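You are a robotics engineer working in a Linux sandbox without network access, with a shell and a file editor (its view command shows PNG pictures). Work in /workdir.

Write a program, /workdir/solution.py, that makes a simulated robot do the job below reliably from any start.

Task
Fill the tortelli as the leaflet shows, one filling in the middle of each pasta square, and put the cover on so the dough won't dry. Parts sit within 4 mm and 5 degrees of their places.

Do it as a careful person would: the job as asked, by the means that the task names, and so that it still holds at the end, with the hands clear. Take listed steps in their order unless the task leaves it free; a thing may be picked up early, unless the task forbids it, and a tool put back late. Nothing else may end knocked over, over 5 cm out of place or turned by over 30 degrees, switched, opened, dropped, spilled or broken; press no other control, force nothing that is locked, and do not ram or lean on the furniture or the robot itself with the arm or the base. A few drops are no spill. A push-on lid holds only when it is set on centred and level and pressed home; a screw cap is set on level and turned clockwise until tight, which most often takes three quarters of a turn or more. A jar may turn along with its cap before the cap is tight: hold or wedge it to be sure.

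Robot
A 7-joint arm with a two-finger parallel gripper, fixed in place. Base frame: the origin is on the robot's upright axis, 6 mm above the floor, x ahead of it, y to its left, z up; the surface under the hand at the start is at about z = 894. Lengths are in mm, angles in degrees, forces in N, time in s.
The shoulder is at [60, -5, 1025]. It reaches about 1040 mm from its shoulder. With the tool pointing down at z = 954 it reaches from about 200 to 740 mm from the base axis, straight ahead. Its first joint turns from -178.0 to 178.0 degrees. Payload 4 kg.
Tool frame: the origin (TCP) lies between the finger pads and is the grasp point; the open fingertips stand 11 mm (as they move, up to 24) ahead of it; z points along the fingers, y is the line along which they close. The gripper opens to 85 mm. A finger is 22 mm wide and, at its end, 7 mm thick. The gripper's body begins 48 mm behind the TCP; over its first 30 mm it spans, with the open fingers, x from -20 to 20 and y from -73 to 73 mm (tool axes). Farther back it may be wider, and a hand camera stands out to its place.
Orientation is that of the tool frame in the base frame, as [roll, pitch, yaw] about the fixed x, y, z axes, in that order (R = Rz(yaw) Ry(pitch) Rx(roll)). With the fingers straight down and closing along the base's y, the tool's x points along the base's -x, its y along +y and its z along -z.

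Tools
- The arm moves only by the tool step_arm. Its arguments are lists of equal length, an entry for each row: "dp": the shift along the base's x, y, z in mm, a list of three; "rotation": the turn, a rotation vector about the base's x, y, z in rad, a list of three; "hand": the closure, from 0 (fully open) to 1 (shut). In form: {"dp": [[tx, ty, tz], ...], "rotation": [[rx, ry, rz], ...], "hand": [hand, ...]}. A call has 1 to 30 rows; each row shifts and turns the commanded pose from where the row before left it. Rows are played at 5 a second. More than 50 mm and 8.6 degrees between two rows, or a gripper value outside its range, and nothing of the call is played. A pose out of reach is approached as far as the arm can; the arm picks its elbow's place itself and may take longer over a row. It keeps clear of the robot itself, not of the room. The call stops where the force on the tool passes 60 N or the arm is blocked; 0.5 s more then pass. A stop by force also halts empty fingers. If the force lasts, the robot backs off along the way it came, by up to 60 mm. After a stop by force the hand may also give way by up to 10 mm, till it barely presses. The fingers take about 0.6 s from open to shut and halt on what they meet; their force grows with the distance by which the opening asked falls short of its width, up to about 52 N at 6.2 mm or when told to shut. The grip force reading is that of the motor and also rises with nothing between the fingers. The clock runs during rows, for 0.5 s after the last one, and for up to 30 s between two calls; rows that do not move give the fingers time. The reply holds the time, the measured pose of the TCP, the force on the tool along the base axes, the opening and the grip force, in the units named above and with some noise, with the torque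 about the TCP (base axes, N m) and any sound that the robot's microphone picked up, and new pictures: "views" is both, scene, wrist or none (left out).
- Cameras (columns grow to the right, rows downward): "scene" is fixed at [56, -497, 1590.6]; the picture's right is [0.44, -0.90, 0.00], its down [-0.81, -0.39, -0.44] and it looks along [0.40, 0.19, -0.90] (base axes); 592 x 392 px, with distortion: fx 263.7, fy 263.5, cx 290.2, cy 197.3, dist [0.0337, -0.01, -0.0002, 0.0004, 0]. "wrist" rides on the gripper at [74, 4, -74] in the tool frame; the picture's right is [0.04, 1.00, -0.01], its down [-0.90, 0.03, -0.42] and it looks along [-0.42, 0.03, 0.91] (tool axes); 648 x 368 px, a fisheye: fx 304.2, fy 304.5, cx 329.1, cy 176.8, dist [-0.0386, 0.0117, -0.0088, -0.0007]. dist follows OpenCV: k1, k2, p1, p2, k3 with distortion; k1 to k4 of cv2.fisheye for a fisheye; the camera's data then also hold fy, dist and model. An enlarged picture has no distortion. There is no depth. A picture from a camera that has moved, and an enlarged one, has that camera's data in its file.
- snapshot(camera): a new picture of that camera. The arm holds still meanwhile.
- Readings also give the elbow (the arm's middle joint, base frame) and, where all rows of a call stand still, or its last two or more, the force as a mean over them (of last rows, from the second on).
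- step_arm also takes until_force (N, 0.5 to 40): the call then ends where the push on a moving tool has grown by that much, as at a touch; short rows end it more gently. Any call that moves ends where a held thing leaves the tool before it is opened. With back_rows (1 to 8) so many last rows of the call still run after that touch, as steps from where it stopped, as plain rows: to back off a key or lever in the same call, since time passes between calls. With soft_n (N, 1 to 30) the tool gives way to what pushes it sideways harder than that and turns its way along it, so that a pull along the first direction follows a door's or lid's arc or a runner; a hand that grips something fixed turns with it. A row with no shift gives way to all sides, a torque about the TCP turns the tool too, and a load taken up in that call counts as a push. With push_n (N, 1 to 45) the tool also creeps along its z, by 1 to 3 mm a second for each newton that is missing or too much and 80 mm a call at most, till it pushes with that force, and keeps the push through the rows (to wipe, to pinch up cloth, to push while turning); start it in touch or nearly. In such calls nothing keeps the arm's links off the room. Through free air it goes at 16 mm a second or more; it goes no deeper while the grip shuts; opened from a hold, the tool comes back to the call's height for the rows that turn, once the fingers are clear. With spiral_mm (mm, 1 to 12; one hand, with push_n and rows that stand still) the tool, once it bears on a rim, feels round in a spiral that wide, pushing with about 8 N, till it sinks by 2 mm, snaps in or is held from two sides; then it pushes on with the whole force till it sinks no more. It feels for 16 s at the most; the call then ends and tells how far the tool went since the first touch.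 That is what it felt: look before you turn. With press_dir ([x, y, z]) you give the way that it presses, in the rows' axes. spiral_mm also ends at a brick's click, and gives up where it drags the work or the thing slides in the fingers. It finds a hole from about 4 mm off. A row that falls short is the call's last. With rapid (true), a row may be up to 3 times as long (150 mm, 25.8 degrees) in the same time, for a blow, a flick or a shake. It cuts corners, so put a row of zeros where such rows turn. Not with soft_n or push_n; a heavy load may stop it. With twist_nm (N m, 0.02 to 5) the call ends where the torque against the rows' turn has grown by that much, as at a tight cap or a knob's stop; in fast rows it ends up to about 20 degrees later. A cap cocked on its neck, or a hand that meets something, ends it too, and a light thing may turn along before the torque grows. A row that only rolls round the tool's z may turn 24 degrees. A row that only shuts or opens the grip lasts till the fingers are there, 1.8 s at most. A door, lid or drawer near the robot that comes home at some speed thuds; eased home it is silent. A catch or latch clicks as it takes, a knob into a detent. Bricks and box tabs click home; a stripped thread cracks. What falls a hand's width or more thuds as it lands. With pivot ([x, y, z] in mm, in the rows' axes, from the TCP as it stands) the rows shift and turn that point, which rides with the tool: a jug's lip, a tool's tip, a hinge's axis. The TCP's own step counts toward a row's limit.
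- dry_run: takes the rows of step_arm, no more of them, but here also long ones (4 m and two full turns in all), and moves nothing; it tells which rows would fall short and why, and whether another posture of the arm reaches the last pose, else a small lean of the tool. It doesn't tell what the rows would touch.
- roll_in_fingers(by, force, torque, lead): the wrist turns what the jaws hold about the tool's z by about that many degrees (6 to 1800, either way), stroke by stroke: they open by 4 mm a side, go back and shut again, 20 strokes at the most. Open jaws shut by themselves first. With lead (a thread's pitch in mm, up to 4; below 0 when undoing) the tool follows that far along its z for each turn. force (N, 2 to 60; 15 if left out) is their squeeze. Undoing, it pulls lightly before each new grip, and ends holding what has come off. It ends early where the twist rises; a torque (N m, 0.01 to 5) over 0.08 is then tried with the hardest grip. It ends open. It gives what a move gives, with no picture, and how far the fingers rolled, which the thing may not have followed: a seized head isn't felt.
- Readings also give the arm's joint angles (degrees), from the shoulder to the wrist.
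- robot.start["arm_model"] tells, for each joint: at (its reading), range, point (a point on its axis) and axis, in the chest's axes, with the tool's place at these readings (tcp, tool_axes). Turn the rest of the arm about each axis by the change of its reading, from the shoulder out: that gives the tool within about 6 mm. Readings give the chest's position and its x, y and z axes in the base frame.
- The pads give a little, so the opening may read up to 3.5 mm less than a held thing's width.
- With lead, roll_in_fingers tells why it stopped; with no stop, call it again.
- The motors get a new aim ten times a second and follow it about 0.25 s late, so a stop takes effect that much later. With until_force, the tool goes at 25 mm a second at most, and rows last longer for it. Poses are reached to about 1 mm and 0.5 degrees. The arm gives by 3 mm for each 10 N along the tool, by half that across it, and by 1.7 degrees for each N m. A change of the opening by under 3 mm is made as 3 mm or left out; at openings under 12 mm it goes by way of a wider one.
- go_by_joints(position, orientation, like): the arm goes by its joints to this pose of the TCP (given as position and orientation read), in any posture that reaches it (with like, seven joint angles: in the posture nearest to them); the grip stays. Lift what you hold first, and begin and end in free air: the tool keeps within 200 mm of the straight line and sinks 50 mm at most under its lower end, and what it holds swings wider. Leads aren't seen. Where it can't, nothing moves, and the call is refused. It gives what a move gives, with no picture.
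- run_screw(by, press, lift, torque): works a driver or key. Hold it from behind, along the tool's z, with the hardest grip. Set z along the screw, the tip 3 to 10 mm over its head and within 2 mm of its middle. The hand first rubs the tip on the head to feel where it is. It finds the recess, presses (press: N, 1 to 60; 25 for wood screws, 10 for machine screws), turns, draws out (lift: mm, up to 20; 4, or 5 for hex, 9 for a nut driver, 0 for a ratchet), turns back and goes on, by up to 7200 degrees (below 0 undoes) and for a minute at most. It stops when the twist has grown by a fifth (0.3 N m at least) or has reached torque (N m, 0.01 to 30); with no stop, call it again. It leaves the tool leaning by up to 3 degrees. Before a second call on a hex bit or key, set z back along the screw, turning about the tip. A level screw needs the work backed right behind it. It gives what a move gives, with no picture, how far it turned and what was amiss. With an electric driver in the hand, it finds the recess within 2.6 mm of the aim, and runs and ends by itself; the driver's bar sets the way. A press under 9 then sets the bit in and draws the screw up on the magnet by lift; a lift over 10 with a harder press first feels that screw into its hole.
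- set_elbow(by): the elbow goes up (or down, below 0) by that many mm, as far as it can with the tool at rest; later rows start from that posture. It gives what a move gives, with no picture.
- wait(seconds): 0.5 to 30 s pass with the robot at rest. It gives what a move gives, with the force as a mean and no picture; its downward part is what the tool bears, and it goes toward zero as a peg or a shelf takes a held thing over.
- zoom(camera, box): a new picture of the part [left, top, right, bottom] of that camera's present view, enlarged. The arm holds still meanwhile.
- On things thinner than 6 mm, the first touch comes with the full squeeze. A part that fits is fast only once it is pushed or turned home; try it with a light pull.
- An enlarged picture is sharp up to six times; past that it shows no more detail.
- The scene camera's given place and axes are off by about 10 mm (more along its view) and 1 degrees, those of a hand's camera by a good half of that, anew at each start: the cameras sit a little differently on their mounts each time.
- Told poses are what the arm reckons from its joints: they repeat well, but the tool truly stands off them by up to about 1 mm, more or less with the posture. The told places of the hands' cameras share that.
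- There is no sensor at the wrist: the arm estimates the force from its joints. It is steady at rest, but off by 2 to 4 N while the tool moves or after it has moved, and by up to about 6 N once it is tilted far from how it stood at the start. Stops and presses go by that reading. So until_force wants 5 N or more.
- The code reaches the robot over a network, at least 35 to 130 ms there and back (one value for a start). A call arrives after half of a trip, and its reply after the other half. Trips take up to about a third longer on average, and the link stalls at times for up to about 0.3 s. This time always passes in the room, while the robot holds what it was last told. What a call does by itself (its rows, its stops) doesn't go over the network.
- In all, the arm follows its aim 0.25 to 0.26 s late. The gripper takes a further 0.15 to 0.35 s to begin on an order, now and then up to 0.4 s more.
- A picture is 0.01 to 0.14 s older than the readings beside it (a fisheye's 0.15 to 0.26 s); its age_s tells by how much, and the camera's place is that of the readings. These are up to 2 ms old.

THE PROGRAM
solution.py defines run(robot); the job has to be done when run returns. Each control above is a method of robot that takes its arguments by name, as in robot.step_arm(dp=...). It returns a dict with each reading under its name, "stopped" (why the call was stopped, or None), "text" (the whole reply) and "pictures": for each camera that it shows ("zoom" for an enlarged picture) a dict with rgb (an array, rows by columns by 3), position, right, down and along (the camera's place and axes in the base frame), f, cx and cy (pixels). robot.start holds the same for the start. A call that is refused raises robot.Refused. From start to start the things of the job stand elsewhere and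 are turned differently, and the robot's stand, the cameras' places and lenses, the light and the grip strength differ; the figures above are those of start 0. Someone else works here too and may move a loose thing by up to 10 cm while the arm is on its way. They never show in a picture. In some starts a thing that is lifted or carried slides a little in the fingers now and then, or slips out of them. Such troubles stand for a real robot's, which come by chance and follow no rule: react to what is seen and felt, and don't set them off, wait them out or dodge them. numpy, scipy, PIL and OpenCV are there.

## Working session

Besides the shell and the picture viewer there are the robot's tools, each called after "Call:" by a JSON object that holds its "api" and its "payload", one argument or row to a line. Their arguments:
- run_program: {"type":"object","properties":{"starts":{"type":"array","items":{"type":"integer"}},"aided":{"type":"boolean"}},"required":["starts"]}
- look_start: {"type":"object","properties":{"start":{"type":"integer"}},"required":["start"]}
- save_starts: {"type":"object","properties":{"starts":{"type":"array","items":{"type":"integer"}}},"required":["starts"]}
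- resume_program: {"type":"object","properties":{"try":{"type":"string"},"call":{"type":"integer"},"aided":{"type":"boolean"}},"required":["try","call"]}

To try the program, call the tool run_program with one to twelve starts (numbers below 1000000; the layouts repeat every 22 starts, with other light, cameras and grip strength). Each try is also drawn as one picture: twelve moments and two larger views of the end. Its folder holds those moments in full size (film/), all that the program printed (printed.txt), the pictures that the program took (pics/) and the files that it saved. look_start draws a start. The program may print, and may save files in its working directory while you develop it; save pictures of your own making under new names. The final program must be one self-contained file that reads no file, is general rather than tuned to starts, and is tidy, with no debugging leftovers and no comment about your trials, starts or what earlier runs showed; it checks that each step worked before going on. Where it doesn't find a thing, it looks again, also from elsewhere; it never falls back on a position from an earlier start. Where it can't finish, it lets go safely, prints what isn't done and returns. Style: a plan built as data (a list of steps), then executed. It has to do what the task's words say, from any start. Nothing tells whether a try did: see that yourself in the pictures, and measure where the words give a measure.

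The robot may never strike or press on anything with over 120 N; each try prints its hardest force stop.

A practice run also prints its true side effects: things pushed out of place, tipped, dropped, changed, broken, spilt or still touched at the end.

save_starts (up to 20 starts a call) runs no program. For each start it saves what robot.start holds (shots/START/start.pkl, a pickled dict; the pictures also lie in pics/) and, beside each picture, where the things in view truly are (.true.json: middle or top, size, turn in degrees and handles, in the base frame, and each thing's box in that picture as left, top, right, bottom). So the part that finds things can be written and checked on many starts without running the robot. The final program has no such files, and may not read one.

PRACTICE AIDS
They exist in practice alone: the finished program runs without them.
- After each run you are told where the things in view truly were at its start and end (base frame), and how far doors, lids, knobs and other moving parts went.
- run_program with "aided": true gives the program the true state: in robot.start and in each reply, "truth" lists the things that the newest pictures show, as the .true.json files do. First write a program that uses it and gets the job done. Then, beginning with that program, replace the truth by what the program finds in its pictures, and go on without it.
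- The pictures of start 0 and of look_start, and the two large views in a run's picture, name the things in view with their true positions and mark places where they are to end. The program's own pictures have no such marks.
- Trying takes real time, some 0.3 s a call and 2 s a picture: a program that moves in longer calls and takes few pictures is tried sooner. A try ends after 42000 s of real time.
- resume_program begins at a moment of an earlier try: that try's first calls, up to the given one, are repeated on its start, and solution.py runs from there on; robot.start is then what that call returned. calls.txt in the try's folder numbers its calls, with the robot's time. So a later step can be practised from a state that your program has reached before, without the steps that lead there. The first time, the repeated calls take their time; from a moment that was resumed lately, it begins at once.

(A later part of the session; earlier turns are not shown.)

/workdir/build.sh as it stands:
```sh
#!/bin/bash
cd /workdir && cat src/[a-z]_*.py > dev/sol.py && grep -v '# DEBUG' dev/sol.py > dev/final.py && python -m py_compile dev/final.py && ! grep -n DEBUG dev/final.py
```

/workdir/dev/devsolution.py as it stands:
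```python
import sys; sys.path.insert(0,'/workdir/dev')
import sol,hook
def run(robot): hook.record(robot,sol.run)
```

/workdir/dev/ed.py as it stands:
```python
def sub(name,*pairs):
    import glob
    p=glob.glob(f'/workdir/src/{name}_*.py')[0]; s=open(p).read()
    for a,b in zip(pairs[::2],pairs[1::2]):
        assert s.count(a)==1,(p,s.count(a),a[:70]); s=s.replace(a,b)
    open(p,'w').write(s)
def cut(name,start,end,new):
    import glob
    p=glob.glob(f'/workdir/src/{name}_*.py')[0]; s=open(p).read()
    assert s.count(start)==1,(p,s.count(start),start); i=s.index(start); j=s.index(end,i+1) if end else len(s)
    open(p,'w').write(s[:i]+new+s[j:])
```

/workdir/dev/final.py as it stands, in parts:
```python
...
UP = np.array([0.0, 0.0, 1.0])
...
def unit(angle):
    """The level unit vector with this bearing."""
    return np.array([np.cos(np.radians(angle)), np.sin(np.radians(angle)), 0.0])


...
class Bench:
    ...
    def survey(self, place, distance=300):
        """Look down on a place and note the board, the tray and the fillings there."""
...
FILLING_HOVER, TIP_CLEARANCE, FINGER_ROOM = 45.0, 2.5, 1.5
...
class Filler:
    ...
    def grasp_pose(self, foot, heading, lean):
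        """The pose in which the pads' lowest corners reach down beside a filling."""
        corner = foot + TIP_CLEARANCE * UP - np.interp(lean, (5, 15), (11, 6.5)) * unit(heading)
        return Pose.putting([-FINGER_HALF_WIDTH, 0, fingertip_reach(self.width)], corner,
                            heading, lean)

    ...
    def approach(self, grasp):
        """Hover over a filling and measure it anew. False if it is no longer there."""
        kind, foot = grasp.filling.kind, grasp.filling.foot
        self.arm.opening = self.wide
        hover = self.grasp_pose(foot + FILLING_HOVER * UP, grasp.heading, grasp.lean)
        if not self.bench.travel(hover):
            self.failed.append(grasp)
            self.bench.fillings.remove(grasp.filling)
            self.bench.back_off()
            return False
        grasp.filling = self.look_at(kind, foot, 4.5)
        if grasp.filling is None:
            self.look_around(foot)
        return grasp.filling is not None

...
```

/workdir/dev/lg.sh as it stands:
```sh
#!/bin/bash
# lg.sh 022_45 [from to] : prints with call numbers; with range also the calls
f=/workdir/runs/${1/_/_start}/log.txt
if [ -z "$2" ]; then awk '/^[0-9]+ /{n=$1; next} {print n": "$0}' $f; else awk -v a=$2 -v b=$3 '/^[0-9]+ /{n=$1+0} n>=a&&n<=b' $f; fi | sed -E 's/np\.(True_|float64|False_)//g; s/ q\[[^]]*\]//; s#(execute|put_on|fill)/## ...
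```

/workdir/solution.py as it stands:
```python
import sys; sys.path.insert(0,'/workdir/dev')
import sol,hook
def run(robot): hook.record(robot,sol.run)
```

```bash
cd /workdir/dev && cat > /tmp/e3.py <<'EOF'
from ed import *
sub('i', '''        corner = foot + TIP_CLEARANCE * UP - np.interp(lean, (5, 15), (11, 6.5)) * unit(heading)
''', '''        behind = np.interp(lean, (5, 15, 30, 45), (11, 6.5, 3.5, 0.5))
        corner = foot + TIP_CLEARANCE * UP - behind * unit(heading)
''',
'''            self.arm.opening = self.wide
            self.bench.survey(at_height''', '''            self.failed.append(grasp)
            self.arm.opening = self.wide
            self.bench.survey(at_height''')
EOF
PYTHONPATH=.:$PYTHONPATH python /tmp/e3.py; cd ..; ./build.sh; cp dev/final.py solution.py; grep -n -B3 -A3 "^def find_fillings" solution.py
```

```text
616-    return None
617-
618-
619:def find_fillings(picture, scale, floor_at, likely=()):
620-    """The fillings in a picture; floor_at gives the height of what lies under a place."""
621-    radius, heart, pitch = FILLING_RADIUS * scale, FILLING_HEART * scale, 2.0
622-    z = floor_at(picture.origin) + heart
```

Call:
{"api": "run_program", "payload": {
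  "starts": [106,107]
}}

```text
start 106: the program ran to its end; ended at 376 s after 269 calls; force stops 0; side effects: none; picture: runs/024_start106/film.png
truly, at the start (base frame, mm): lined tortelli board middle [670.0, -315.0, 899.0], turned -103.0 degrees; frozen spinach filling middle [485.0, -22.0, 907.0], turned -45.0 degrees; frozen spinach filling middle [652.0, -30.0, 907.0], turned 3.0 degrees; frozen spinach filling middle [603.0, -24.0, 907.0], turned 10.0 degrees; frozen spinach filling middle [602.0, 54.0, 907.0], turned -152.0 degrees; frozen spinach filling middle [544.0, 3.0, 907.0], turned -12.0 degrees; frozen chickpea filling middle [696.0, -45.0, 907.0], turned 159.0 degrees; frozen chickpea filling middle [555.0, 59.0, 907.0], turned 173.0 degrees; frozen chickpea filling middle [495.0, 66.0, 907.0], turned -105.0 degrees; frozen chickpea filling middle [661.0, 51.0, 907.0], turned -28.0 degrees; frozen chickpea filling middle [697.0, 1.0, 907.0], turned 119.0 degrees; clear pasta cover middle [738.0, -677.0, 925.0], turned -11.0 degrees; filling tray middle [603.0, 4.0, 898.0], turned -101.0 degrees; black top knob middle [526.0, 197.0, 906.0], turned -98.0 degrees
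truly, at the end (base frame, mm): lined tortelli board middle [669.0, -315.0, 899.0], turned -103.0 degrees; frozen spinach filling middle [667.0, -178.0, 910.0], turned -90.0 degrees; frozen spinach filling middle [606.0, -438.0, 910.0], turned -32.0 degrees; frozen spinach filling middle [622.0, -372.0, 910.0], turned -21.0 degrees; frozen spinach filling middle [650.0, -242.0, 910.0], turned -95.0 degrees; frozen spinach filling middle [637.0, -307.0, 910.0], turned -41.0 degrees; frozen chickpea filling middle [687.0, -387.0, 910.0], turned 133.0 degrees; frozen chickpea filling middle [715.0, -258.0, 910.0], turned 100.0 degrees; frozen chickpea filling middle [732.0, -193.0, 910.0], turned -110.0 degrees; frozen chickpea filling middle [701.0, -321.0, 910.0], turned -135.0 degrees; frozen chickpea filling middle [672.0, -452.0, 910.0], turned 82.0 degrees; clear pasta cover middle [669.0, -316.0, 931.0], turned 77.0 degrees; filling tray middle [603.0, 4.0, 898.0], turned -101.0 degrees; tortelli leaflet middle [902.0, -318.0, 1016.0], turned -92.0 degrees
Done: the tortelli are filled and covered.

start 107: the program ran to its end; ended at 334 s after 254 calls; force stops 0; side effects: none; picture: runs/024_start107/film.png
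truly, at the start (base frame, mm): lined tortelli board middle [518.0, -358.0, 913.0], turned 143.0 degrees; frozen spinach filling middle [647.0, 45.0, 922.0], turned 82.0 degrees; frozen spinach filling middle [598.0, 1.0, 922.0], turned 66.0 degrees; frozen spinach filling middle [689.0, 65.0, 922.0], turned -111.0 degrees; frozen spinach filling middle [580.0, 70.0, 922.0], turned 165.0 degrees; frozen spinach filling middle [739.0, 12.0, 922.0], turned 179.0 degrees; frozen chickpea filling middle [534.0, 66.0, 922.0], turned 147.0 degrees; frozen chickpea filling middle [643.0, 4.0, 922.0], turned -168.0 degrees; frozen chickpea filling middle [525.0, -17.0, 922.0], turned 84.0 degrees; frozen chickpea filling middle [694.0, 15.0, 922.0], turned 121.0 degrees; frozen chickpea filling middle [749.0, 69.0, 922.0], turned -65.0 degrees; clear pasta cover middle [578.0, -670.0, 939.0], turned 11.0 degrees; filling tray middle [643.0, 21.0, 913.0], turned -88.0 degrees; black top knob middle [526.0, 140.0, 921.0], turned -54.0 degrees; thumb nut middle [517.0, 245.0, 915.0], turned -44.0 degrees; wooden cross handle middle [624.0, 221.0, 914.0], turned -89.0 degrees
truly, at the end (base frame, mm): lined tortelli board middle [518.0, -358.0, 913.0], turned 143.0 degrees; frozen spinach filling middle [589.0, -371.0, 924.0], turned 41.0 degrees; frozen spinach filling middle [486.0, -294.0, 924.0], turned 32.0 degrees; frozen spinach filling middle [538.0, -334.0, 924.0], turned -146.0 degrees; frozen spinach filling middle [433.0, -254.0, 924.0], turned -152.0 degrees; frozen spinach filling middle [641.0, -410.0, 924.0], turned 143.0 degrees; frozen chickpea filling middle [395.0, -306.0, 924.0], turned -169.0 degrees; frozen chickpea filling middle [550.0, -423.0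, 924.0], turned 111.0 degrees; frozen chickpea filling middle [446.0, -343.0, 924.0], turned 44.0 degrees; frozen chickpea filling middle [601.0, -462.0, 924.0], turned 80.0 degrees; frozen chickpea filling middle [499.0, -384.0, 924.0], turned -151.0 degrees; clear pasta cover middle [518.0, -359.0, 945.0], turned -37.0 degrees; tortelli leaflet middle [829.0, -316.0, 1036.0], turned -91.0 degrees
Done: the tortelli are filled and covered.
```

```bash
cd /workdir && ls runs/024_start106 runs/024_start106/film; ls runs/024_start106/pics | tail -4; cat runs/024_start106/printed.txt; cat dev/ev.py
```

```text
runs/024_start106:
calls.txt
film
film.png
pics
printed.txt
solution.py

runs/024_start106/film:
00_0s.png
01_20s.png
02_38s.png
03_63s.png
04_88s.png
05_108s.png
06_141s.png
07_169s.png
08_216s.png
09_268s.png
10_317s.png
11_376s.png
303_zoom.json
303_zoom.png
305_zoom.json
305_zoom.png
Done: the tortelli are filled and covered.
"""Evaluate aided runs from the last truth seen of each thing."""
from load import *
import re,collections
def ev(path):
    R=Run(path); first={}; last={}; F=None
    for r in [R.start]+[c['reply'] for c in R.calls]:
        if not r.get('pictures'): continue
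        for t in r.get('truth') or []:
            if 'frozen' not in t['name']: first.setdefault(t['name'],t); last[t['name']]=t
        f=[t for t in r.get('truth') or [] if 'frozen' in t['name']]
        if len(f)==10: F=f
    log=open(path+'/log.txt').read(); P=[l for l in log.splitlines() if not re.match(r'\d+ ',l)]
    cnt=collections.Counter(' '.join(l.split()[:2]) if l.startswith('NO') else l.split()[0] for l in P if l.strip())
    o=f"{R.start_no}(L{R.start_no%22}) n{len(R.calls)} "+' '.join(f'{k}:{cnt[k]}' for k in('GRASP','PLACED','NO GRIP','LOST','KNOB','SEAT','TROUBLE','REFUSED') if cnt[k])+f" left:{log.count('left the tool')}"
    if F and R.notes:
        B=last['lined tortelli board']; b=Board(np.array(B['centre']),B['yaw'],B['size'][0]/390); C=last['clear pasta cover']
        e=[min(flat_distance(t['centre'],b.square(edge,n)) for t in F if kind in t['name']) for kind,edge in R.notes['steps'] for n in range(1,6)]
        o+=f" | fill {max(e):.1f} tilt {max(t['tilt'] for t in F)} cover {b.to_own(C['centre'])[:2].round().astype(int)} {wrap(C['yaw']-B['yaw'],180):.0f}d z{C['foot_top_z'][0]-B['foot_top_z'][0]:.0f} t{C['tilt']}"
        for k in first:
            d,a=flat_distance(first[k]['centre'],last[k]['centre']),wrap(first[k]['yaw']-last[k]['yaw'])
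            if 'cover' not in k and (d>3 or abs(a)>2): o+=f" MOVED {k.split()[-1]} {d:.0f} {a:.0f}"
    print(o,'|',P[-1][:5] if P[-1].startswith('Done') else P[-1][:90])
for path in sorted(glob.glob(f'/workdir/runs/{sys.argv[1]}_start*')): ev(path)
```

View /workdir/runs/024_start106/film.png

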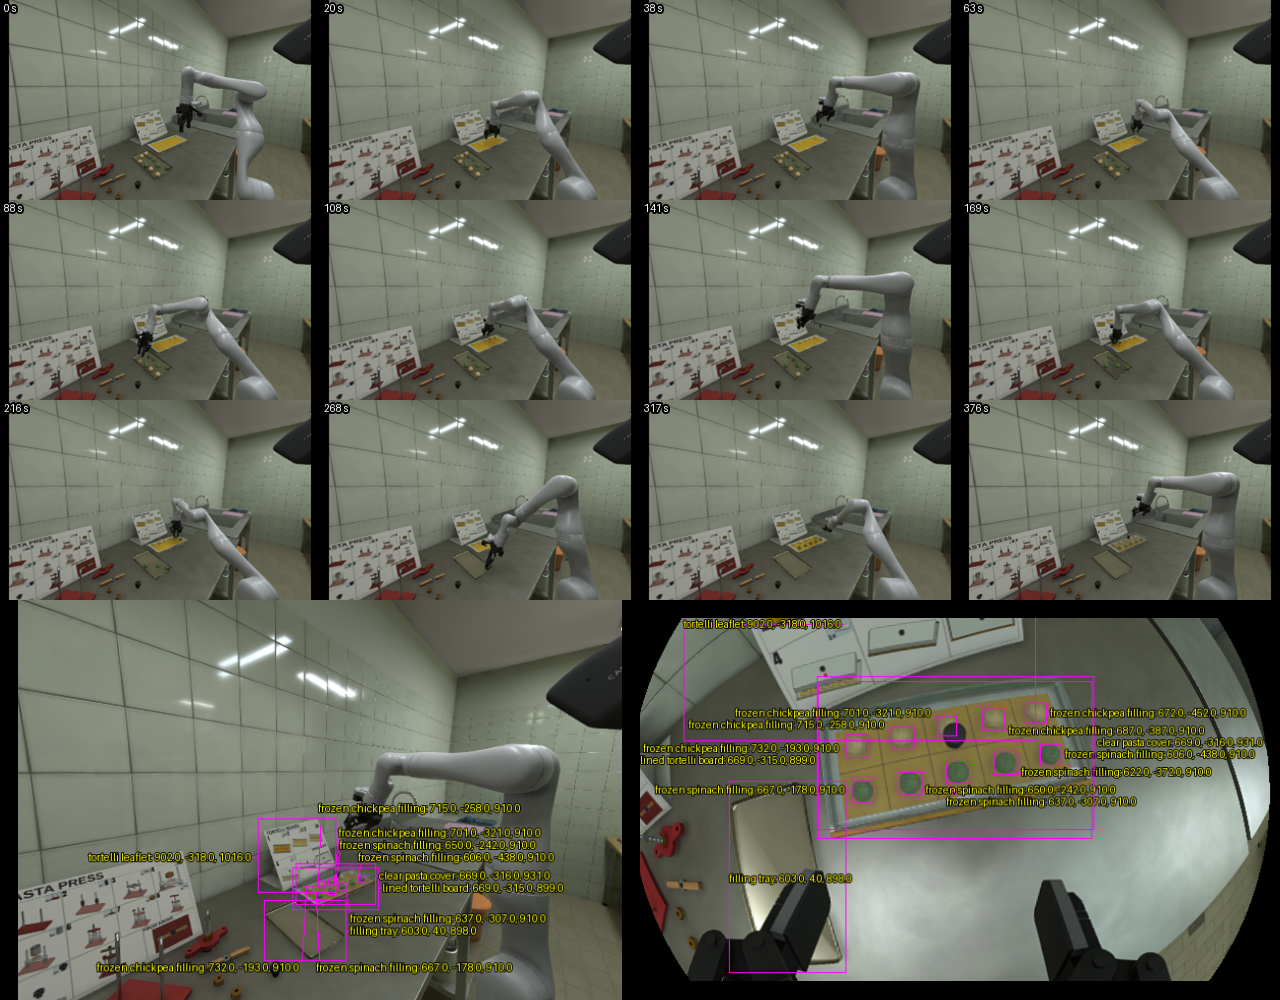

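```bash
cd /workdir && cp dev/devsolution.py solution.py
```

```text
(no output)
```

Call:
{"api": "run_program", "payload": {
  "starts": [108,109,110,112,114,115,116,117,118,119,120,121],
  "aided": true
}}

```text
start 108: the program ran to its end; ended at 330 s after 248 calls; force stops 0; side effects: none; picture: runs/025_start108/film.png
truly, at the start (base frame, mm): lined tortelli board middle [647.0, -236.0, 902.0], turned -79.0 degrees; frozen spinach filling middle [613.0, 157.0, 911.0], turned -47.0 degrees; frozen spinach filling middle [590.0, 81.0, 911.0], turned -92.0 degrees; frozen spinach filling middle [480.0, 157.0, 911.0], turned -61.0 degrees; frozen spinach filling middle [632.0, 89.0, 911.0], turned 66.0 degrees; frozen spinach filling middle [672.0, 112.0, 911.0], turned -92.0 degrees; frozen chickpea filling middle [535.0, 78.0, 911.0], turned 148.0 degrees; frozen chickpea filling middle [515.0, 134.0, 911.0], turned 180.0 degrees; frozen chickpea filling middle [567.0, 157.0, 911.0], turned 69.0 degrees; frozen chickpea filling middle [483.0, 67.0, 911.0], turned -18.0 degrees; frozen chickpea filling middle [664.0, 169.0, 911.0], turned 50.0 degrees; clear pasta cover middle [793.0, -544.0, 929.0], turned -3.0 degrees; filling tray middle [578.0, 120.0, 901.0], turned -86.0 degrees
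truly, at the end (base frame, mm): lined tortelli board middle [647.0, -236.0, 902.0], turned -79.0 degrees; frozen spinach filling middle [614.0, -242.0, 914.0], turned -87.0 degrees; frozen spinach filling middle [601.0, -176.0, 914.0], turned -120.0 degrees; frozen spinach filling middle [588.0, -111.0, 914.0], turned -78.0 degrees; frozen spinach filling middle [626.0, -308.0, 914.0], turned 29.0 degrees; frozen spinach filling middle [640.0, -374.0, 914.0], turned -135.0 degrees; frozen chickpea filling middle [680.0, -229.0, 914.0], turned 117.0 degrees; frozen chickpea filling middle [665.0, -164.0, 914.0], turned 153.0 degrees; frozen chickpea filling middle [693.0, -294.0, 914.0], turned 26.0 degrees; frozen chickpea filling middle [652.0, -96.0, 914.0], turned -90.0 degrees; frozen chickpea filling middle [706.0, -360.0, 914.0], turned 16.0 degrees; clear pasta cover middle [646.0, -235.0, 935.0], turned 101.0 degrees; tortelli leaflet middle [896.0, -178.0, 1033.0], turned -83.0 degrees; filling tray middle [578.0, 120.0, 901.0], turned -86.0 degrees

start 109: the program ran to its end; ended at 337 s after 249 calls; force stops 0; side effects: none; picture: runs/025_start109/film.png
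truly, at the start (base frame, mm): lined tortelli board middle [573.0, -423.0, 916.0], turned -90.0 degrees; frozen chickpea filling middle [574.0, -63.0, 925.0], turned 83.0 degrees; frozen chickpea filling middle [606.0, -170.0, 925.0], turned -35.0 degrees; frozen chickpea filling middle [674.0, -111.0, 925.0], turned 4.0 degrees; frozen chickpea filling middle [619.0, -77.0, 925.0], turned 55.0 degrees; frozen chickpea filling middle [672.0, -165.0, 925.0], turned 37.0 degrees; frozen spinach filling middle [511.0, -115.0, 925.0], turned -122.0 degrees; frozen spinach filling middle [472.0, -78.0, 925.0], turned -30.0 degrees; frozen spinach filling middle [519.0, -43.0, 925.0], turned -169.0 degrees; frozen spinach filling middle [569.0, -123.0, 925.0], turned 73.0 degrees; frozen spinach filling middle [453.0, -128.0, 925.0], turned 71.0 degrees; clear pasta cover middle [580.0, -788.0, 943.0], turned 15.0 degrees; filling tray middle [566.0, -108.0, 915.0], turned -99.0 degrees
truly, at the end (base frame, mm): lined tortelli board middle [573.0, -423.0, 916.0], turned -90.0 degrees; frozen chickpea filling middle [537.0, -285.0, 928.0], turned 119.0 degrees; frozen chickpea filling middle [537.0, -353.0, 928.0], turned -148.0 degrees; frozen chickpea filling middle [539.0, -492.0, 928.0], turned -31.0 degrees; frozen chickpea filling middle [538.0, -423.0, 928.0], turned 22.0 degrees; frozen chickpea filling middle [540.0, -560.0, 928.0], turned 2.0 degrees; frozen spinach filling middle [608.0, -492.0, 928.0], turned -149.0 degrees; frozen spinach filling middle [607.0, -423.0, 928.0], turned -56.0 degrees; frozen spinach filling middle [606.0, -285.0, 928.0], turned -97.0 degrees; frozen spinach filling middle [608.0, -562.0, 928.0], turned 40.0 degrees; frozen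 spinach filling middle [605.0, -354.0, 928.0], turned 56.0 degrees; clear pasta cover middle [573.0, -424.0, 950.0], turned 91.0 degrees; filling tray middle [566.0, -108.0, 915.0], turned -99.0 degrees; tortelli leaflet middle [804.0, -440.0, 1039.0], turned -93.0 degrees

start 110: the program ran to its end; ended at 344 s after 257 calls; force stops 0; side effects: none; picture: runs/025_start110/film.png
truly, at the start (base frame, mm): lined tortelli board middle [478.0, -361.0, 901.0], turned -125.0 degrees; frozen chickpea filling middle [750.0, -200.0, 910.0], turned 166.0 degrees; frozen chickpea filling middle [757.0, -91.0, 910.0], turned -119.0 degrees; frozen chickpea filling middle [631.0, -90.0, 910.0], turned -33.0 degrees; frozen chickpea filling middle [583.0, -43.0, 910.0], turned -136.0 degrees; frozen chickpea filling middle [791.0, -126.0, 910.0], turned -14.0 degrees; frozen spinach filling middle [645.0, -27.0, 910.0], turned 171.0 degrees; frozen spinach filling middle [668.0, -116.0, 910.0], turned 93.0 degrees; frozen spinach filling middle [698.0, -61.0, 910.0], turned -46.0 degrees; frozen spinach filling middle [610.0, 10.0, 910.0], turned 173.0 degrees; frozen spinach filling middle [694.0, -166.0, 910.0], turned -48.0 degrees; clear pasta cover middle [257.0, -647.0, 928.0], turned -31.0 degrees; filling tray middle [681.0, -97.0, 900.0], turned -123.0 degrees
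truly, at the end (base frame, mm): lined tortelli board middle [477.0, -363.0, 901.0], turned -125.0 degrees; frozen chickpea filling middle [488.0, -285.0, 913.0], turned 161.0 degrees; frozen chickpea filling middle [410.0, -399.0, 913.0], turned 165.0 degrees; frozen chickpea filling middle [528.0, -230.0, 913.0], turned -51.0 degrees; frozen chickpea filling middle [448.0, -341.0, 913.0], turned -168.0 degrees; frozen chickpea filling middle [369.0, -454.0, 913.0], turned -61.0 degrees; frozen spinach filling middle [504.0, -382.0, 913.0], turned 132.0 degrees; frozen spinach filling middle [465.0, -437.0, 913.0], turned 58.0 degrees; frozen spinach filling middle [425.0, -493.0, 913.0], turned -95.0 degrees; frozen spinach filling middle [543.0, -325.0, 913.0], turned 167.0 degrees; frozen spinach filling middle [585.0, -269.0, 913.0], turned -121.0 degrees; clear pasta cover middle [477.0, -361.0, 935.0], turned 54.0 degrees; tortelli leaflet middle [657.0, -528.0, 1019.0], turned -138.0 degrees

start 112: the program ran to its end; ended at 725 s after 504 calls; force stops 0; side effects: none; picture: runs/025_start112/film.png
truly, at the start (base frame, mm): lined tortelli board middle [555.0, -464.0, 913.0], turned -102.0 degrees; frozen spinach filling middle [455.0, -214.0, 921.0], turned -20.0 degrees; frozen spinach filling middle [512.0, -193.0, 921.0], turned -95.0 degrees; frozen spinach filling middle [566.0, -72.0, 921.0], turned -158.0 degrees; frozen spinach filling middle [608.0, -119.0, 921.0], turned -55.0 degrees; frozen spinach filling middle [654.0, -100.0, 921.0], turned 170.0 degrees; frozen chickpea filling middle [436.0, -144.0, 921.0], turned -117.0 degrees; frozen chickpea filling middle [495.0, -134.0, 921.0], turned -66.0 degrees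; frozen chickpea filling middle [536.0, -99.0, 921.0], turned -165.0 degrees; frozen chickpea filling middle [536.0, -151.0, 921.0], turned 33.0 degrees; frozen chickpea filling middle [602.0, -52.0, 921.0], turned -16.0 degrees; clear pasta cover middle [621.0, -803.0, 937.0], turned 174.0 degrees; filling tray middle [541.0, -131.0, 912.0], turned -60.0 degrees
truly, at the end (base frame, mm): lined tortelli board middle [553.0, -465.0, 913.0], turned -102.0 degrees; frozen spinach filling middle [549.0, -339.0, 923.0], turned -62.0 degrees; frozen spinach filling middle [535.0, -399.0, 923.0], turned -112.0 degrees; frozen spinach filling middle [523.0, -459.0, 923.0], turned 164.0 degrees; frozen spinach filling middle [499.0, -578.0, 923.0], turned -97.0 degrees; frozen spinach filling middle [510.0, -519.0, 923.0], turned 94.0 degrees; frozen chickpea filling middle [595.0, -411.0, 923.0], turned -134.0 degrees; frozen chickpea filling middle [611.0, -478.0, 922.0], turned -113.0 degrees; frozen chickpea filling middle [581.0, -473.0, 923.0], turned 154.0 degrees; frozen chickpea filling middle [570.0, -532.0, 923.0], turned 3.0 degrees; frozen chickpea filling middle [557.0, -592.0, 923.0], turned -62.0 degrees; clear pasta cover middle [554.0, -465.0, 942.0], turned -102.0 degrees; filling tray middle [541.0, -131.0, 912.0], turned -60.0 degrees; tortelli leaflet middle [832.0, -433.0, 1042.0], turned -88.0 degrees

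start 114: the program ran to its end; ended at 379 s after 284 calls; force stops 0; side effects: tt chickpea broken; picture: runs/025_start114/film.png
truly, at the start (base frame, mm): lined tortelli board middle [507.0, -418.0, 912.0], turned -22.0 degrees; frozen chickpea filling middle [629.0, -45.0, 920.0], turned 143.0 degrees; frozen chickpea filling middle [565.0, -153.0, 920.0], turned -72.0 degrees; frozen chickpea filling middle [729.0, -126.0, 920.0], turned 48.0 degrees; frozen chickpea filling middle [679.0, -50.0, 920.0], turned 85.0 degrees; frozen chickpea filling middle [627.0, -115.0, 920.0], turned 66.0 degrees; frozen spinach filling middle [529.0, -122.0, 920.0], turned -147.0 degrees; frozen spinach filling middle [563.0, -89.0, 920.0], turned 68.0 degrees; frozen spinach filling middle [677.0, -129.0, 920.0], turned -129.0 degrees; frozen spinach filling middle [743.0, -78.0, 920.0], turned -143.0 degrees; frozen spinach filling middle [508.0, -82.0, 920.0], turned 7.0 degrees; clear pasta cover middle [553.0, -686.0, 939.0], turned 2.0 degrees; black top knob middle [553.0, 15.0, 917.0], turned -149.0 degrees; filling tray middle [631.0, -101.0, 910.0], turned -87.0 degrees; thumb nut middle [579.0, 158.0, 912.0], turned -145.0 degrees; wooden cross handle middle [638.0, 93.0, 913.0], turned -135.0 degrees
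truly, at the end (base frame, mm): lined tortelli board middle [507.0, -418.0, 912.0], turned -22.0 degrees; frozen chickpea filling middle [431.0, -424.0, 923.0], turned 85.0 degrees; frozen chickpea filling middle [366.0, -396.0, 923.0], turned -73.0 degrees; frozen chickpea filling middle [621.0, -502.0, 923.0], turned 17.0 degrees; frozen chickpea filling middle [558.0, -477.0, 923.0], turned 40.0 degrees; frozen chickpea filling middle [494.0, -450.0, 923.0], turned -49.0 degrees; frozen spinach filling middle [456.0, -360.0, 923.0], turned -177.0 degrees; frozen spinach filling middle [519.0, -387.0, 923.0], turned 38.0 degrees; frozen spinach filling middle [584.0, -413.0, 923.0], turned -155.0 degrees; frozen spinach filling middle [647.0, -439.0, 923.0], turned -172.0 degrees; frozen spinach filling middle [393.0, -333.0, 923.0], turned -29.0 degrees; clear pasta cover middle [508.0, -418.0, 945.0], turned -22.0 degrees; filling tray middle [631.0, -101.0, 910.0], turned -87.0 degrees

start 115: the program ran to its end; ended at 363 s after 286 calls; force stops 0; side effects: none; picture: runs/025_start115/film.png
truly, at the start (base frame, mm): lined tortelli board middle [516.0, -335.0, 904.0], turned -82.0 degrees; frozen spinach filling middle [649.0, 49.0, 913.0], turned 131.0 degrees; frozen spinach filling middle [513.0, -65.0, 913.0], turned -10.0 degrees; frozen spinach filling middle [574.0, -36.0, 913.0], turned -11.0 degrees; frozen spinach filling middle [603.0, 33.0, 913.0], turned -139.0 degrees; frozen spinach filling middle [658.0, 4.0, 913.0], turned 74.0 degrees; frozen chickpea filling middle [423.0, -9.0, 913.0], turned 65.0 degrees; frozen chickpea filling middle [514.0, 2.0, 913.0], turned -27.0 degrees; frozen chickpea filling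 middle [560.0, 30.0, 913.0], turned 151.0 degrees; frozen chickpea filling middle [617.0, -19.0, 913.0], turned -15.0 degrees; frozen chickpea filling middle [460.0, -83.0, 913.0], turned -147.0 degrees; clear pasta cover middle [692.0, -664.0, 931.0], turned 24.0 degrees; black top knob middle [474.0, 151.0, 911.0], turned -44.0 degrees; thumb nut middle [464.0, 222.0, 904.0], turned -39.0 degrees; thumb nut middle [477.0, 350.0, 904.0], turned -133.0 degrees; wooden cross handle middle [574.0, 229.0, 905.0], turned -73.0 degrees
truly, at the end (base frame, mm): lined tortelli board middle [516.0, -335.0, 904.0], turned -82.0 degrees; frozen spinach filling middle [492.0, -407.0, 916.0], turned 84.0 degrees; frozen spinach filling middle [464.0, -203.0, 916.0], turned -28.0 degrees; frozen spinach filling middle [473.0, -270.0, 916.0], turned -41.0 degrees; frozen spinach filling middle [482.0, -340.0, 916.0], turned 179.0 degrees; frozen spinach filling middle [500.0, -475.0, 916.0], turned 22.0 degrees; frozen chickpea filling middle [540.0, -262.0, 916.0], turned -44.0 degrees; frozen chickpea filling middle [550.0, -330.0, 916.0], turned -60.0 degrees; frozen chickpea filling middle [560.0, -399.0, 916.0], turned 108.0 degrees; frozen chickpea filling middle [568.0, -466.0, 916.0], turned -57.0 degrees; frozen chickpea filling middle [530.0, -194.0, 916.0], turned -173.0 degrees; clear pasta cover middle [516.0, -334.0, 938.0], turned 98.0 degrees; tortelli leaflet middle [862.0, -266.0, 1034.0], turned -86.0 degrees; filling tray middle [561.0, -3.0, 903.0], turned -69.0 degrees

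start 116: the program ran to its end; ended at 372 s after 283 calls; force stops 0; side effects: none; picture: runs/025_start116/film.png
truly, at the start (base frame, mm): lined tortelli board middle [553.0, -384.0, 906.0], turned 15.0 degrees; frozen chickpea filling middle [475.0, -21.0, 914.0], turned -16.0 degrees; frozen chickpea filling middle [548.0, 1.0, 914.0], turned 49.0 degrees; frozen chickpea filling middle [623.0, -74.0, 914.0], turned -18.0 degrees; frozen chickpea filling middle [639.0, -32.0, 914.0], turned -6.0 degrees; frozen chickpea filling middle [697.0, -32.0, 914.0], turned 89.0 degrees; frozen spinach filling middle [578.0, -79.0, 914.0], turned -179.0 degrees; frozen spinach filling middle [468.0, 41.0, 914.0], turned 66.0 degrees; frozen spinach filling middle [600.0, -1.0, 914.0], turned -11.0 degrees; frozen spinach filling middle [519.0, -59.0, 914.0], turned -161.0 degrees; frozen spinach filling middle [659.0, -104.0, 914.0], turned -35.0 degrees; clear pasta cover middle [661.0, -645.0, 933.0], turned -9.0 degrees
truly, at the end (base frame, mm): lined tortelli board middle [553.0, -384.0, 906.0], turned 15.0 degrees; frozen chickpea filling middle [428.0, -451.0, 917.0], turned -65.0 degrees; frozen chickpea filling middle [495.0, -434.0, 917.0], turned 4.0 degrees; frozen chickpea filling middle [562.0, -418.0, 917.0], turned -51.0 degrees; frozen chickpea filling middle [629.0, -399.0, 917.0], turned -63.0 degrees; frozen chickpea filling middle [697.0, -382.0, 917.0], turned 61.0 degrees; frozen spinach filling middle [478.0, -367.0, 917.0], turned 84.0 degrees; frozen spinach filling middle [410.0, -385.0, 917.0], turned 29.0 degrees; frozen spinach filling middle [678.0, -315.0, 917.0], turned -39.0 degrees; frozen spinach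 filling middle [543.0, -350.0, 917.0], turned 120.0 degrees; frozen spinach filling middle [610.0, -332.0, 917.0], turned -140.0 degrees; clear pasta cover middle [553.0, -384.0, 939.0], turned 15.0 degrees; filling tray middle [579.0, -30.0, 904.0], turned -103.0 degrees

start 117: the program ran to its end; ended at 393 s after 310 calls; force stops 0; side effects: none; picture: runs/025_start117/film.png
truly, at the start (base frame, mm): lined tortelli board middle [475.0, -385.0, 904.0], turned 152.0 degrees; frozen chickpea filling middle [450.0, -21.0, 912.0], turned -133.0 degrees; frozen chickpea filling middle [548.0, -135.0, 912.0], turned -109.0 degrees; frozen chickpea filling middle [653.0, -171.0, 912.0], turned 37.0 degrees; frozen chickpea filling middle [617.0, -99.0, 912.0], turned 131.0 degrees; frozen chickpea filling middle [437.0, -90.0, 912.0], turned 7.0 degrees; frozen spinach filling middle [570.0, -69.0, 912.0], turned -123.0 degrees; frozen spinach filling middle [485.0, -123.0, 912.0], turned -46.0 degrees; frozen spinach filling middle [526.0, -50.0, 912.0], turned -81.0 degrees; frozen spinach filling middle [606.0, -151.0, 912.0], turned 176.0 degrees; frozen spinach filling middle [667.0, -103.0, 912.0], turned 79.0 degrees; clear pasta cover middle [719.0, -753.0, 931.0], turned -7.0 degrees; thumb nut middle [496.0, 199.0, 905.0], turned -128.0 degrees; black top knob middle [513.0, 78.0, 910.0], turned -112.0 degrees; thumb nut middle [566.0, 127.0, 905.0], turned -127.0 degrees; wooden cross handle middle [633.0, 146.0, 905.0], turned -114.0 degrees
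truly, at the end (base frame, mm): lined tortelli board middle [475.0, -385.0, 904.0], turned 152.0 degrees; frozen chickpea filling middle [430.0, -324.0, 916.0], turned -168.0 degrees; frozen chickpea filling middle [551.0, -386.0, 916.0], turned -178.0 degrees; frozen chickpea filling middle [370.0, -291.0, 916.0], turned -64.0 degrees; frozen chickpea filling middle [611.0, -418.0, 916.0], turned 103.0 degrees; frozen chickpea filling middle [490.0, -356.0, 916.0], turned -64.0 degrees; frozen spinach filling middle [459.0, -415.0, 916.0], turned -162.0 degrees; frozen spinach filling middle [337.0, -352.0, 916.0], turned -147.0 degrees; frozen spinach filling middle [398.0, -383.0, 916.0], turned -123.0 degrees; frozen spinach filling middle [519.0, -447.0, 916.0], turned 148.0 degrees; frozen spinach filling middle [580.0, -479.0, 916.0], turned 47.0 degrees; clear pasta cover middle [475.0, -386.0, 937.0], turned -28.0 degrees; filling tray middle [555.0, -93.0, 902.0], turned -103.0 degrees; tortelli leaflet middle [817.0, -435.0, 1034.0], turned -91.0 degrees

start 118: the program ran to its end; ended at 363 s after 272 calls; force stops 0; side effects: none; picture: runs/025_start118/film.png
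truly, at the start (base frame, mm): lined tortelli board middle [429.0, -349.0, 901.0], turned 38.0 degrees; frozen chickpea filling middle [707.0, -49.0, 909.0], turned 74.0 degrees; frozen chickpea filling middle [523.0, 19.0, 909.0], turned 26.0 degrees; frozen chickpea filling middle [640.0, -6.0, 909.0], turned 14.0 degrees; frozen chickpea filling middle [551.0, -76.0, 909.0], turned 36.0 degrees; frozen chickpea filling middle [765.0, 6.0, 909.0], turned -128.0 degrees; frozen spinach filling middle [714.0, 16.0, 909.0], turned -154.0 degrees; frozen spinach filling middle [602.0, -73.0, 909.0], turned 41.0 degrees; frozen spinach filling middle [651.0, -79.0, 909.0], turned 119.0 degrees; frozen spinach filling middle [576.0, -5.0, 909.0], turned -6.0 degrees; frozen spinach filling middle [752.0, -46.0, 909.0], turned -98.0 degrees; clear pasta cover middle [707.0, -711.0, 926.0], turned -6.0 degrees; thumb nut middle [498.0, 156.0, 903.0], turned -104.0 degrees; black top knob middle [516.0, 92.0, 907.0], turned -126.0 degrees; thumb nut middle [502.0, 230.0, 903.0], turned -150.0 degrees; wooden cross handle middle [570.0, 195.0, 902.0], turned -75.0 degrees
truly, at the end (base frame, mm): lined tortelli board middle [429.0, -349.0, 901.0], turned 38.0 degrees; frozen chickpea filling middle [498.0, -336.0, 912.0], turned 39.0 degrees; frozen chickpea filling middle [349.0, -450.0, 912.0], turned -29.0 degrees; frozen chickpea filling middle [448.0, -374.0, 912.0], turned -29.0 degrees; frozen chickpea filling middle [399.0, -412.0, 912.0], turned -87.0 degrees; frozen chickpea filling middle [548.0, -297.0, 912.0], turned -161.0 degrees; frozen spinach filling middle [460.0, -286.0, 912.0], turned -126.0 degrees; frozen spinach filling middle [411.0, -324.0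, 912.0], turned 2.0 degrees; frozen spinach filling middle [311.0, -401.0, 912.0], turned -7.0 degrees; frozen spinach filling middle [361.0, -362.0, 912.0], turned -56.0 degrees; frozen spinach filling middle [510.0, -247.0, 912.0], turned -124.0 degrees; clear pasta cover middle [429.0, -349.0, 931.0], turned 37.0 degrees; tortelli leaflet middle [814.0, -388.0, 1025.0], turned -90.0 degrees

start 119: the program ran to its end; ended at 386 s after 293 calls; force stops 0; side effects: none; picture: runs/025_start119/film.png
truly, at the start (base frame, mm): lined tortelli board middle [538.0, -250.0, 916.0], turned 171.0 degrees; frozen spinach filling middle [636.0, -63.0, 924.0], turned 39.0 degrees; frozen spinach filling middle [503.0, -8.0, 924.0], turned 13.0 degrees; frozen spinach filling middle [558.0, -53.0, 924.0], turned 75.0 degrees; frozen spinach filling middle [688.0, 19.0, 924.0], turned -178.0 degrees; frozen spinach filling middle [483.0, 66.0, 924.0], turned -12.0 degrees; frozen chickpea filling middle [678.0, -27.0, 924.0], turned 35.0 degrees; frozen chickpea filling middle [449.0, -27.0, 924.0], turned 102.0 degrees; frozen chickpea filling middle [579.0, 47.0, 924.0], turned -33.0 degrees; frozen chickpea filling middle [645.0, 9.0, 924.0], turned -43.0 degrees; frozen chickpea filling middle [539.0, 33.0, 924.0], turned -74.0 degrees; clear pasta cover middle [689.0, -579.0, 940.0], turned 26.0 degrees; filling tray middle [575.0, -8.0, 916.0], turned -99.0 degrees; black top knob middle [549.0, 176.0, 922.0], turned -123.0 degrees; thumb nut middle [464.0, 212.0, 918.0], turned -87.0 degrees; thumb nut middle [518.0, 277.0, 918.0], turned -59.0 degrees
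truly, at the end (base frame, mm): lined tortelli board middle [538.0, -250.0, 916.0], turned 171.0 degrees; frozen spinach filling middle [604.0, -229.0, 927.0], turned 22.0 degrees; frozen spinach filling middle [481.0, -210.0, 927.0], turned -11.0 degrees; frozen spinach filling middle [542.0, -220.0, 927.0], turned 55.0 degrees; frozen spinach filling middle [664.0, -239.0, 927.0], turned 159.0 degrees; frozen spinach filling middle [418.0, -201.0, 927.0], turned -125.0 degrees; frozen chickpea filling middle [656.0, -300.0, 927.0], turned 11.0 degrees; frozen chickpea filling middle [472.0, -272.0, 927.0], turned -27.0 degrees; frozen chickpea filling middle [410.0, -262.0, 927.0], turned 19.0 degrees; frozen chickpea filling middle [594.0, -290.0, 927.0], turned -73.0 degrees; frozen chickpea filling middle [532.0, -280.0, 927.0], turned -108.0 degrees; clear pasta cover middle [539.0, -251.0, 946.0], turned -9.0 degrees; filling tray middle [575.0, -8.0, 916.0], turned -99.0 degrees; tortelli leaflet middle [880.0, -217.0, 1033.0], turned -87.0 degrees

start 120: the program ran to its end; ended at 309 s after 238 calls; force stops 0; side effects: none; picture: runs/025_start120/film.png
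truly, at the start (base frame, mm): lined tortelli board middle [591.0, -396.0, 912.0], turned -92.0 degrees; frozen chickpea filling middle [438.0, -6.0, 920.0], turned 20.0 degrees; frozen chickpea filling middle [634.0, -90.0, 920.0], turned -137.0 degrees; frozen chickpea filling middle [535.0, -16.0, 920.0], turned 102.0 degrees; frozen chickpea filling middle [538.0, -90.0, 920.0], turned -27.0 degrees; frozen chickpea filling middle [642.0, -10.0, 920.0], turned -115.0 degrees; frozen spinach filling middle [593.0, -1.0, 920.0], turned -134.0 degrees; frozen spinach filling middle [498.0, -73.0, 920.0], turned 31.0 degrees; frozen spinach filling middle [427.0, -77.0, 920.0], turned -26.0 degrees; frozen spinach filling middle [572.0, -68.0, 920.0], turned -175.0 degrees; frozen spinach filling middle [488.0, -17.0, 920.0], turned 54.0 degrees; clear pasta cover middle [566.0, -738.0, 936.0], turned 20.0 degrees
truly, at the end (base frame, mm): lined tortelli board middle [591.0, -396.0, 912.0], turned -92.0 degrees; frozen chickpea filling middle [564.0, -273.0, 923.0], turned -8.0 degrees; frozen chickpea filling middle [556.0, -516.0, 923.0], turned -175.0 degrees; frozen chickpea filling middle [563.0, -334.0, 923.0], turned 72.0 degrees; frozen chickpea filling middle [560.0, -394.0, 923.0], turned -54.0 degrees; frozen chickpea filling middle [558.0, -454.0, 923.0], turned -66.0 degrees; frozen spinach filling middle [622.0, -397.0, 923.0], turned -74.0 degrees; frozen spinach filling middle [619.0, -458.0, 923.0], turned 3.0 degrees; frozen spinach filling middle [626.0, -275.0, 923.0], turned -90.0 degrees; frozen spinach filling middle [617.0, -518.0, 923.0], turned 150.0 degrees; frozen spinach filling middle [624.0, -336.0, 923.0], turned 25.0 degrees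; clear pasta cover middle [592.0, -396.0, 942.0], turned 88.0 degrees; filling tray middle [546.0, -47.0, 911.0], turned -100.0 degrees; tortelli leaflet middle [867.0, -367.0, 1044.0], turned -84.0 degrees

start 121: the program ran to its end; ended at 386 s after 301 calls; force stops 0; side effects: none; picture: runs/025_start121/film.png
truly, at the start (base frame, mm): lined tortelli board middle [531.0, -344.0, 904.0], turned 142.0 degrees; frozen chickpea filling middle [652.0, -34.0, 912.0], turned 82.0 degrees; frozen chickpea filling middle [433.0, 29.0, 912.0], turned -3.0 degrees; frozen chickpea filling middle [511.0, -47.0, 912.0], turned 97.0 degrees; frozen chickpea filling middle [555.0, -15.0, 912.0], turned 107.0 degrees; frozen chickpea filling middle [654.0, 12.0, 912.0], turned -13.0 degrees; frozen spinach filling middle [611.0, 19.0, 912.0], turned 86.0 degrees; frozen spinach filling middle [537.0, 30.0, 912.0], turned -45.0 degrees; frozen spinach filling middle [488.0, 29.0, 912.0], turned 139.0 degrees; frozen spinach filling middle [605.0, -40.0, 912.0], turned -54.0 degrees; frozen spinach filling middle [433.0, -41.0, 912.0], turned -81.0 degrees; clear pasta cover middle [709.0, -644.0, 930.0], turned 14.0 degrees
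truly, at the end (base frame, mm): lined tortelli board middle [531.0, -344.0, 904.0], turned 142.0 degrees; frozen chickpea filling middle [604.0, -358.0, 915.0], turned 46.0 degrees; frozen chickpea filling middle [446.0, -234.0, 915.0], turned -40.0 degrees; frozen chickpea filling middle [499.0, -276.0, 915.0], turned 6.0 degrees; frozen chickpea filling middle [551.0, -316.0, 915.0], turned 76.0 degrees; frozen chickpea filling middle [657.0, -400.0, 915.0], turned -49.0 degrees; frozen spinach filling middle [616.0, -451.0, 915.0], turned 40.0 degrees; frozen spinach filling middle [563.0, -410.0, 915.0], turned -85.0 degrees; frozen spinach filling middle [458.0, -327.0, 915.0], turned 96.0 degrees; frozen spinach filling middle [511.0, -369.0, 915.0], turned -154.0 degrees; frozen spinach filling middle [406.0, -287.0, 915.0], turned -114.0 degrees; clear pasta cover middle [530.0, -343.0, 936.0], turned -38.0 degrees
```

```bash
cd /workdir && cp dev/final.py solution.py && cd dev && python ev.py 025
```

```text
108(L20) n248 GRASP:10 PLACED:10 KNOB:2 SEAT:1 left:0 | fill 3.2 tilt 0 cover [-1 -1] 0d z6 t0 | Done:
109(L21) n249 GRASP:12 PLACED:10 KNOB:2 SEAT:1 left:0 | fill 2.5 tilt 0 cover [1 0] 1d z6 t0 | Done:
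110(L0) n257 GRASP:14 PLACED:10 KNOB:1 SEAT:1 left:0 | fill 2.6 tilt 0 cover [-2 -1] -1d z6 t0 | Done:
112(L2) n504 GRASP:12 PLACED:10 NO GRIP:1 KNOB:6 SEAT:5 TROUBLE:3 left:0 | fill 60.7 tilt 136 cover [0 1] 0d z6 t0 | Not done: a chickpea filling on square 1 along the green edge (no filling of that kind is 
114(L4) n284 GRASP:14 PLACED:12 KNOB:1 SEAT:1 left:1 | fill 2.5 tilt 0 cover [1 0] 0d z7 t0 | Done:
115(L5) n286 GRASP:13 PLACED:12 KNOB:2 SEAT:1 left:0 | fill 1.9 tilt 0 cover [-1  0] 0d z6 t0 | Done:
116(L6) n283 GRASP:13 PLACED:11 KNOB:2 SEAT:1 left:0 | fill 2.2 tilt 0 cover [0 0] 0d z7 t0 | Done:
117(L7) n310 GRASP:14 PLACED:13 KNOB:2 SEAT:1 left:0 | fill 1.7 tilt 0 cover [0 1] 0d z6 t0 MOVED nut 100 -1 | Done:
118(L8) n272 GRASP:10 PLACED:10 KNOB:2 SEAT:1 left:0 | fill 1.5 tilt 0 cover [0 0] -1d z6 t0 | Done:
119(L9) n293 GRASP:15 PLACED:12 KNOB:1 SEAT:1 left:0 | fill 2.6 tilt 0 cover [-1  1] 0d z6 t0 | Done:
120(L10) n238 GRASP:10 PLACED:10 KNOB:2 SEAT:1 left:0 | fill 1.9 tilt 0 cover [0 1] 0d z5 t0 | Done:
121(L11) n301 GRASP:13 PLACED:12 KNOB:2 SEAT:1 left:0 | fill 2.3 tilt 0 cover [1 0] 0d z6 t0 | Done:
```

```bash
cd /workdir; cmp solution.py dev/final.py; W=150 dev/lg.sh 025_112 | grep -v 'GRIP [0-9]' | sed -n '1,45p'
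```

```text
16: CAL [ 0.6  2.8 12.7] [-0.14 -0.34  0.35] Board(centre=array([ 554.72260868, -464.54106858,  912.20249107]), yaw=(-101.48653885020124), scale=(0.89
27: GRASP chickpea green 5 [600.5 -52.7 909.6] 0 20 0 8
48: PLACED [-1.1 -0.4  0. ]
48: GRASP chickpea green 4 [ 534.9 -151.4  909.6] 0 15 0 6
65: PLACED [-0.6 -0.5  0. ]
65: GRASP chickpea green 3 [534.2 -99.5 909.6] 5 5 0 3
78: PLACED [-1.4 -1.3  0. ]
78: GRASP chickpea green 3 [ 582.8 -472.1  912.2] 0 5 0 27
88: TROUBLE the square can't be reached
94: GRASP chickpea green 3 [ 494.3 -134.4  909.6] 0 5 0 2
109: PLACED [-0.8 -1.6  0. ]
109: GRASP chickpea green 2 [ 434.5 -144.4  909.6] 0 0 0 0
130: PLACED [-0.6  0.   0. ]
194: TROUBLE no filling of that kind is to be seen
260: TROUBLE no filling of that kind is to be seen
262: GRASP spinach ochre 5 [ 608.5 -119.4  909.6] 0 10 0 4
277: PLACED [ 0.4 -0.1  0. ]
277: GRASP spinach ochre 4 [ 652.9 -100.6  909.6] 10 5 0 6
309: NO GRIP
313: GRASP spinach ochre 4 [ 652.6 -101.2  909.6] 35 5 0 9
330: PLACED [-1.1 -0.7  0. ]
330: GRASP spinach ochre 3 [564.7 -72.2 909.6] 0 0 0 0
343: PLACED [ 0.1 -0.2  0. ]
343: GRASP spinach ochre 2 [ 511.5 -194.6  909.6] 0 0 0 3
358: PLACED [-0.4 -0.7  0. ]
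358: GRASP spinach ochre 1 [ 453.8 -214.7  909.6] 35 0 0 4
371: PLACED [ 0.1 -0.4  0. ]
375: MISFILLED [('chickpea', 'green', 3)]
386: COVER [ 619.9 -802.7  967.1] 174.4 [ 0.3 -0.6] 24.4
388: COVER [ 621.1 -803.2  967.1] 174.7 [0.2 0.1] 22.8
388: KNOB -5 60 0
390: HOVER [-1.2  0.7  0. ]
397: DOWN [ 0.5  0.3 -0.3] -0.0
410: COVER [ 465.6 -732.5  967.1] 174.6 [ 0.4 -0.2] 30.4
412: COVER [ 466.1 -731.5  967.1] 174.5 [ 0.  -0.3] 31.9
412: KNOB -15 32 84
414: HOVER [-0.3  0.1  0. ]
420: HAND [ 0.2 -0.6  0.2] -0.14 [-0.1  0.1] 16.9 (99, 99, 102, , (0.04)) fix [ -0.9  -1.2 -55.3] 0.28
422: DOWN [ 0.4 -0.3  6.2] 0.21
423: DOWN [-0.4 -0.4  5.4] 0.01
427: SIGHT 45 [-0.3 -1.4  2.8] (157, 135, 174, , (0.05))
429: SIGHT 10 [-0.9 -0.9  7. ] (177, 174, 189, , (0.05))
429: SEAT [-1.1 -0.7  5. ]
429: KNOB 0 28 0
431: HOVER [-0.  -0.2  1.8]
```

```bash
cd /workdir && W=150 dev/lg.sh 025_114 | awk '/chickpea/{f=1} f' | head -60
```

```text
115: GRASP chickpea ochre 5 [ 729.4 -126.9  908.7] 0 15 0 6
120: GRIP 0.8 0.5 0.5
122: GRIP 1.1 0.3 1.7
130: PLACED [-0.1 -0.2  0. ]
130: GRASP chickpea ochre 4 [ 628.5 -109.2  908.7] 0 5 0 2
134: GRASP chickpea ochre 4 [678.2 -51.  908.7] 5 5 0 6
139: GRIP 0.8 -0.0 1.0
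141: GRIP 1.6 0.5 1.7
149: PLACED [ 0.7 -1.   0. ]
149: GRASP chickpea ochre 3 [ 626.7 -115.5  908.7] 0 0 0 0
154: GRIP 0.8 0.5 0.0
156: GRIP 1.1 0.0 0.8
158: GRIP 1.9 0.5 1.5
166: PLACED [-2.2  0.1  0. ]
166: GRASP chickpea ochre 3 [ 491.6 -449.9  912.1] 80 0 0 25
171: GRIP 0.8 0.5 0.6
173: GRIP 1.1 0.3 1.2
175: GRIP 1.6 0.2 0.1
177: GRIP 2.2 -0.2 0.0
179: GRIP 3.2 -0.3 0.1
181: GRIP 4.3 0.8 1.3
189: PLACED [ 0.6 -0.4  0. ]
189: GRASP chickpea ochre 2 [629.6 -45.5 908.7] -65 0 0 6
194: GRIP 0.8 -0.0 0.5
196: GRIP 1.6 0.8 1.7
204: PLACED [-0.9  1.8  0. ]
204: GRASP chickpea ochre 2 [ 429.4 -422.   912.1] 80 0 0 23
209: GRIP 0.8 -0.3 0.8
211: GRIP 1.9 0.5 1.1
213: GRIP 2.2 0.8 0.8
215: GRIP 2.2 0.8 1.7
223: PLACED [ 0.  -0.9  0. ]
223: GRASP chickpea ochre 1 [ 568.3 -144.2  908.7] 0 0 0 0
227: GRASP chickpea ochre 1 [ 565.5 -153.3  908.7] -35 0 0 6
232: GRIP 0.8 -0.0 0.0
234: GRIP 1.6 0.5 1.5
242: PLACED [-1.   0.4  0. ]
246: MISFILLED []
260: COVER [ 552.2 -686.3  974. ] 2.2 [-0.3  0.1] 22.7
262: COVER [ 553.1 -686.2  974. ] 2.1 [0. 0.] 28.2
262: KNOB 0 32 -25
264: HOVER [-0.3  0.3  0. ]
270: HAND [-0.4  0.1  0.3] -0.05 [-0.3  0. ] 12.5 (104, 104, 104, , (0.0)) fix [  0.5   1.9 -55.5] -0.03
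272: DOWN [ 0.2 -0.1 -0.1] -0.06
276: SIGHT 40 [ 0.8  0.4 -0.4] (171, 171, 183, , (0.06))
278: SIGHT 5 [ 0.9  0.3 -0. ] (175, 175, 181, , (0.04))
278: SEAT [ 0.8  0.4 -0.6]
282: Done: the tortelli are filled and covered.
```

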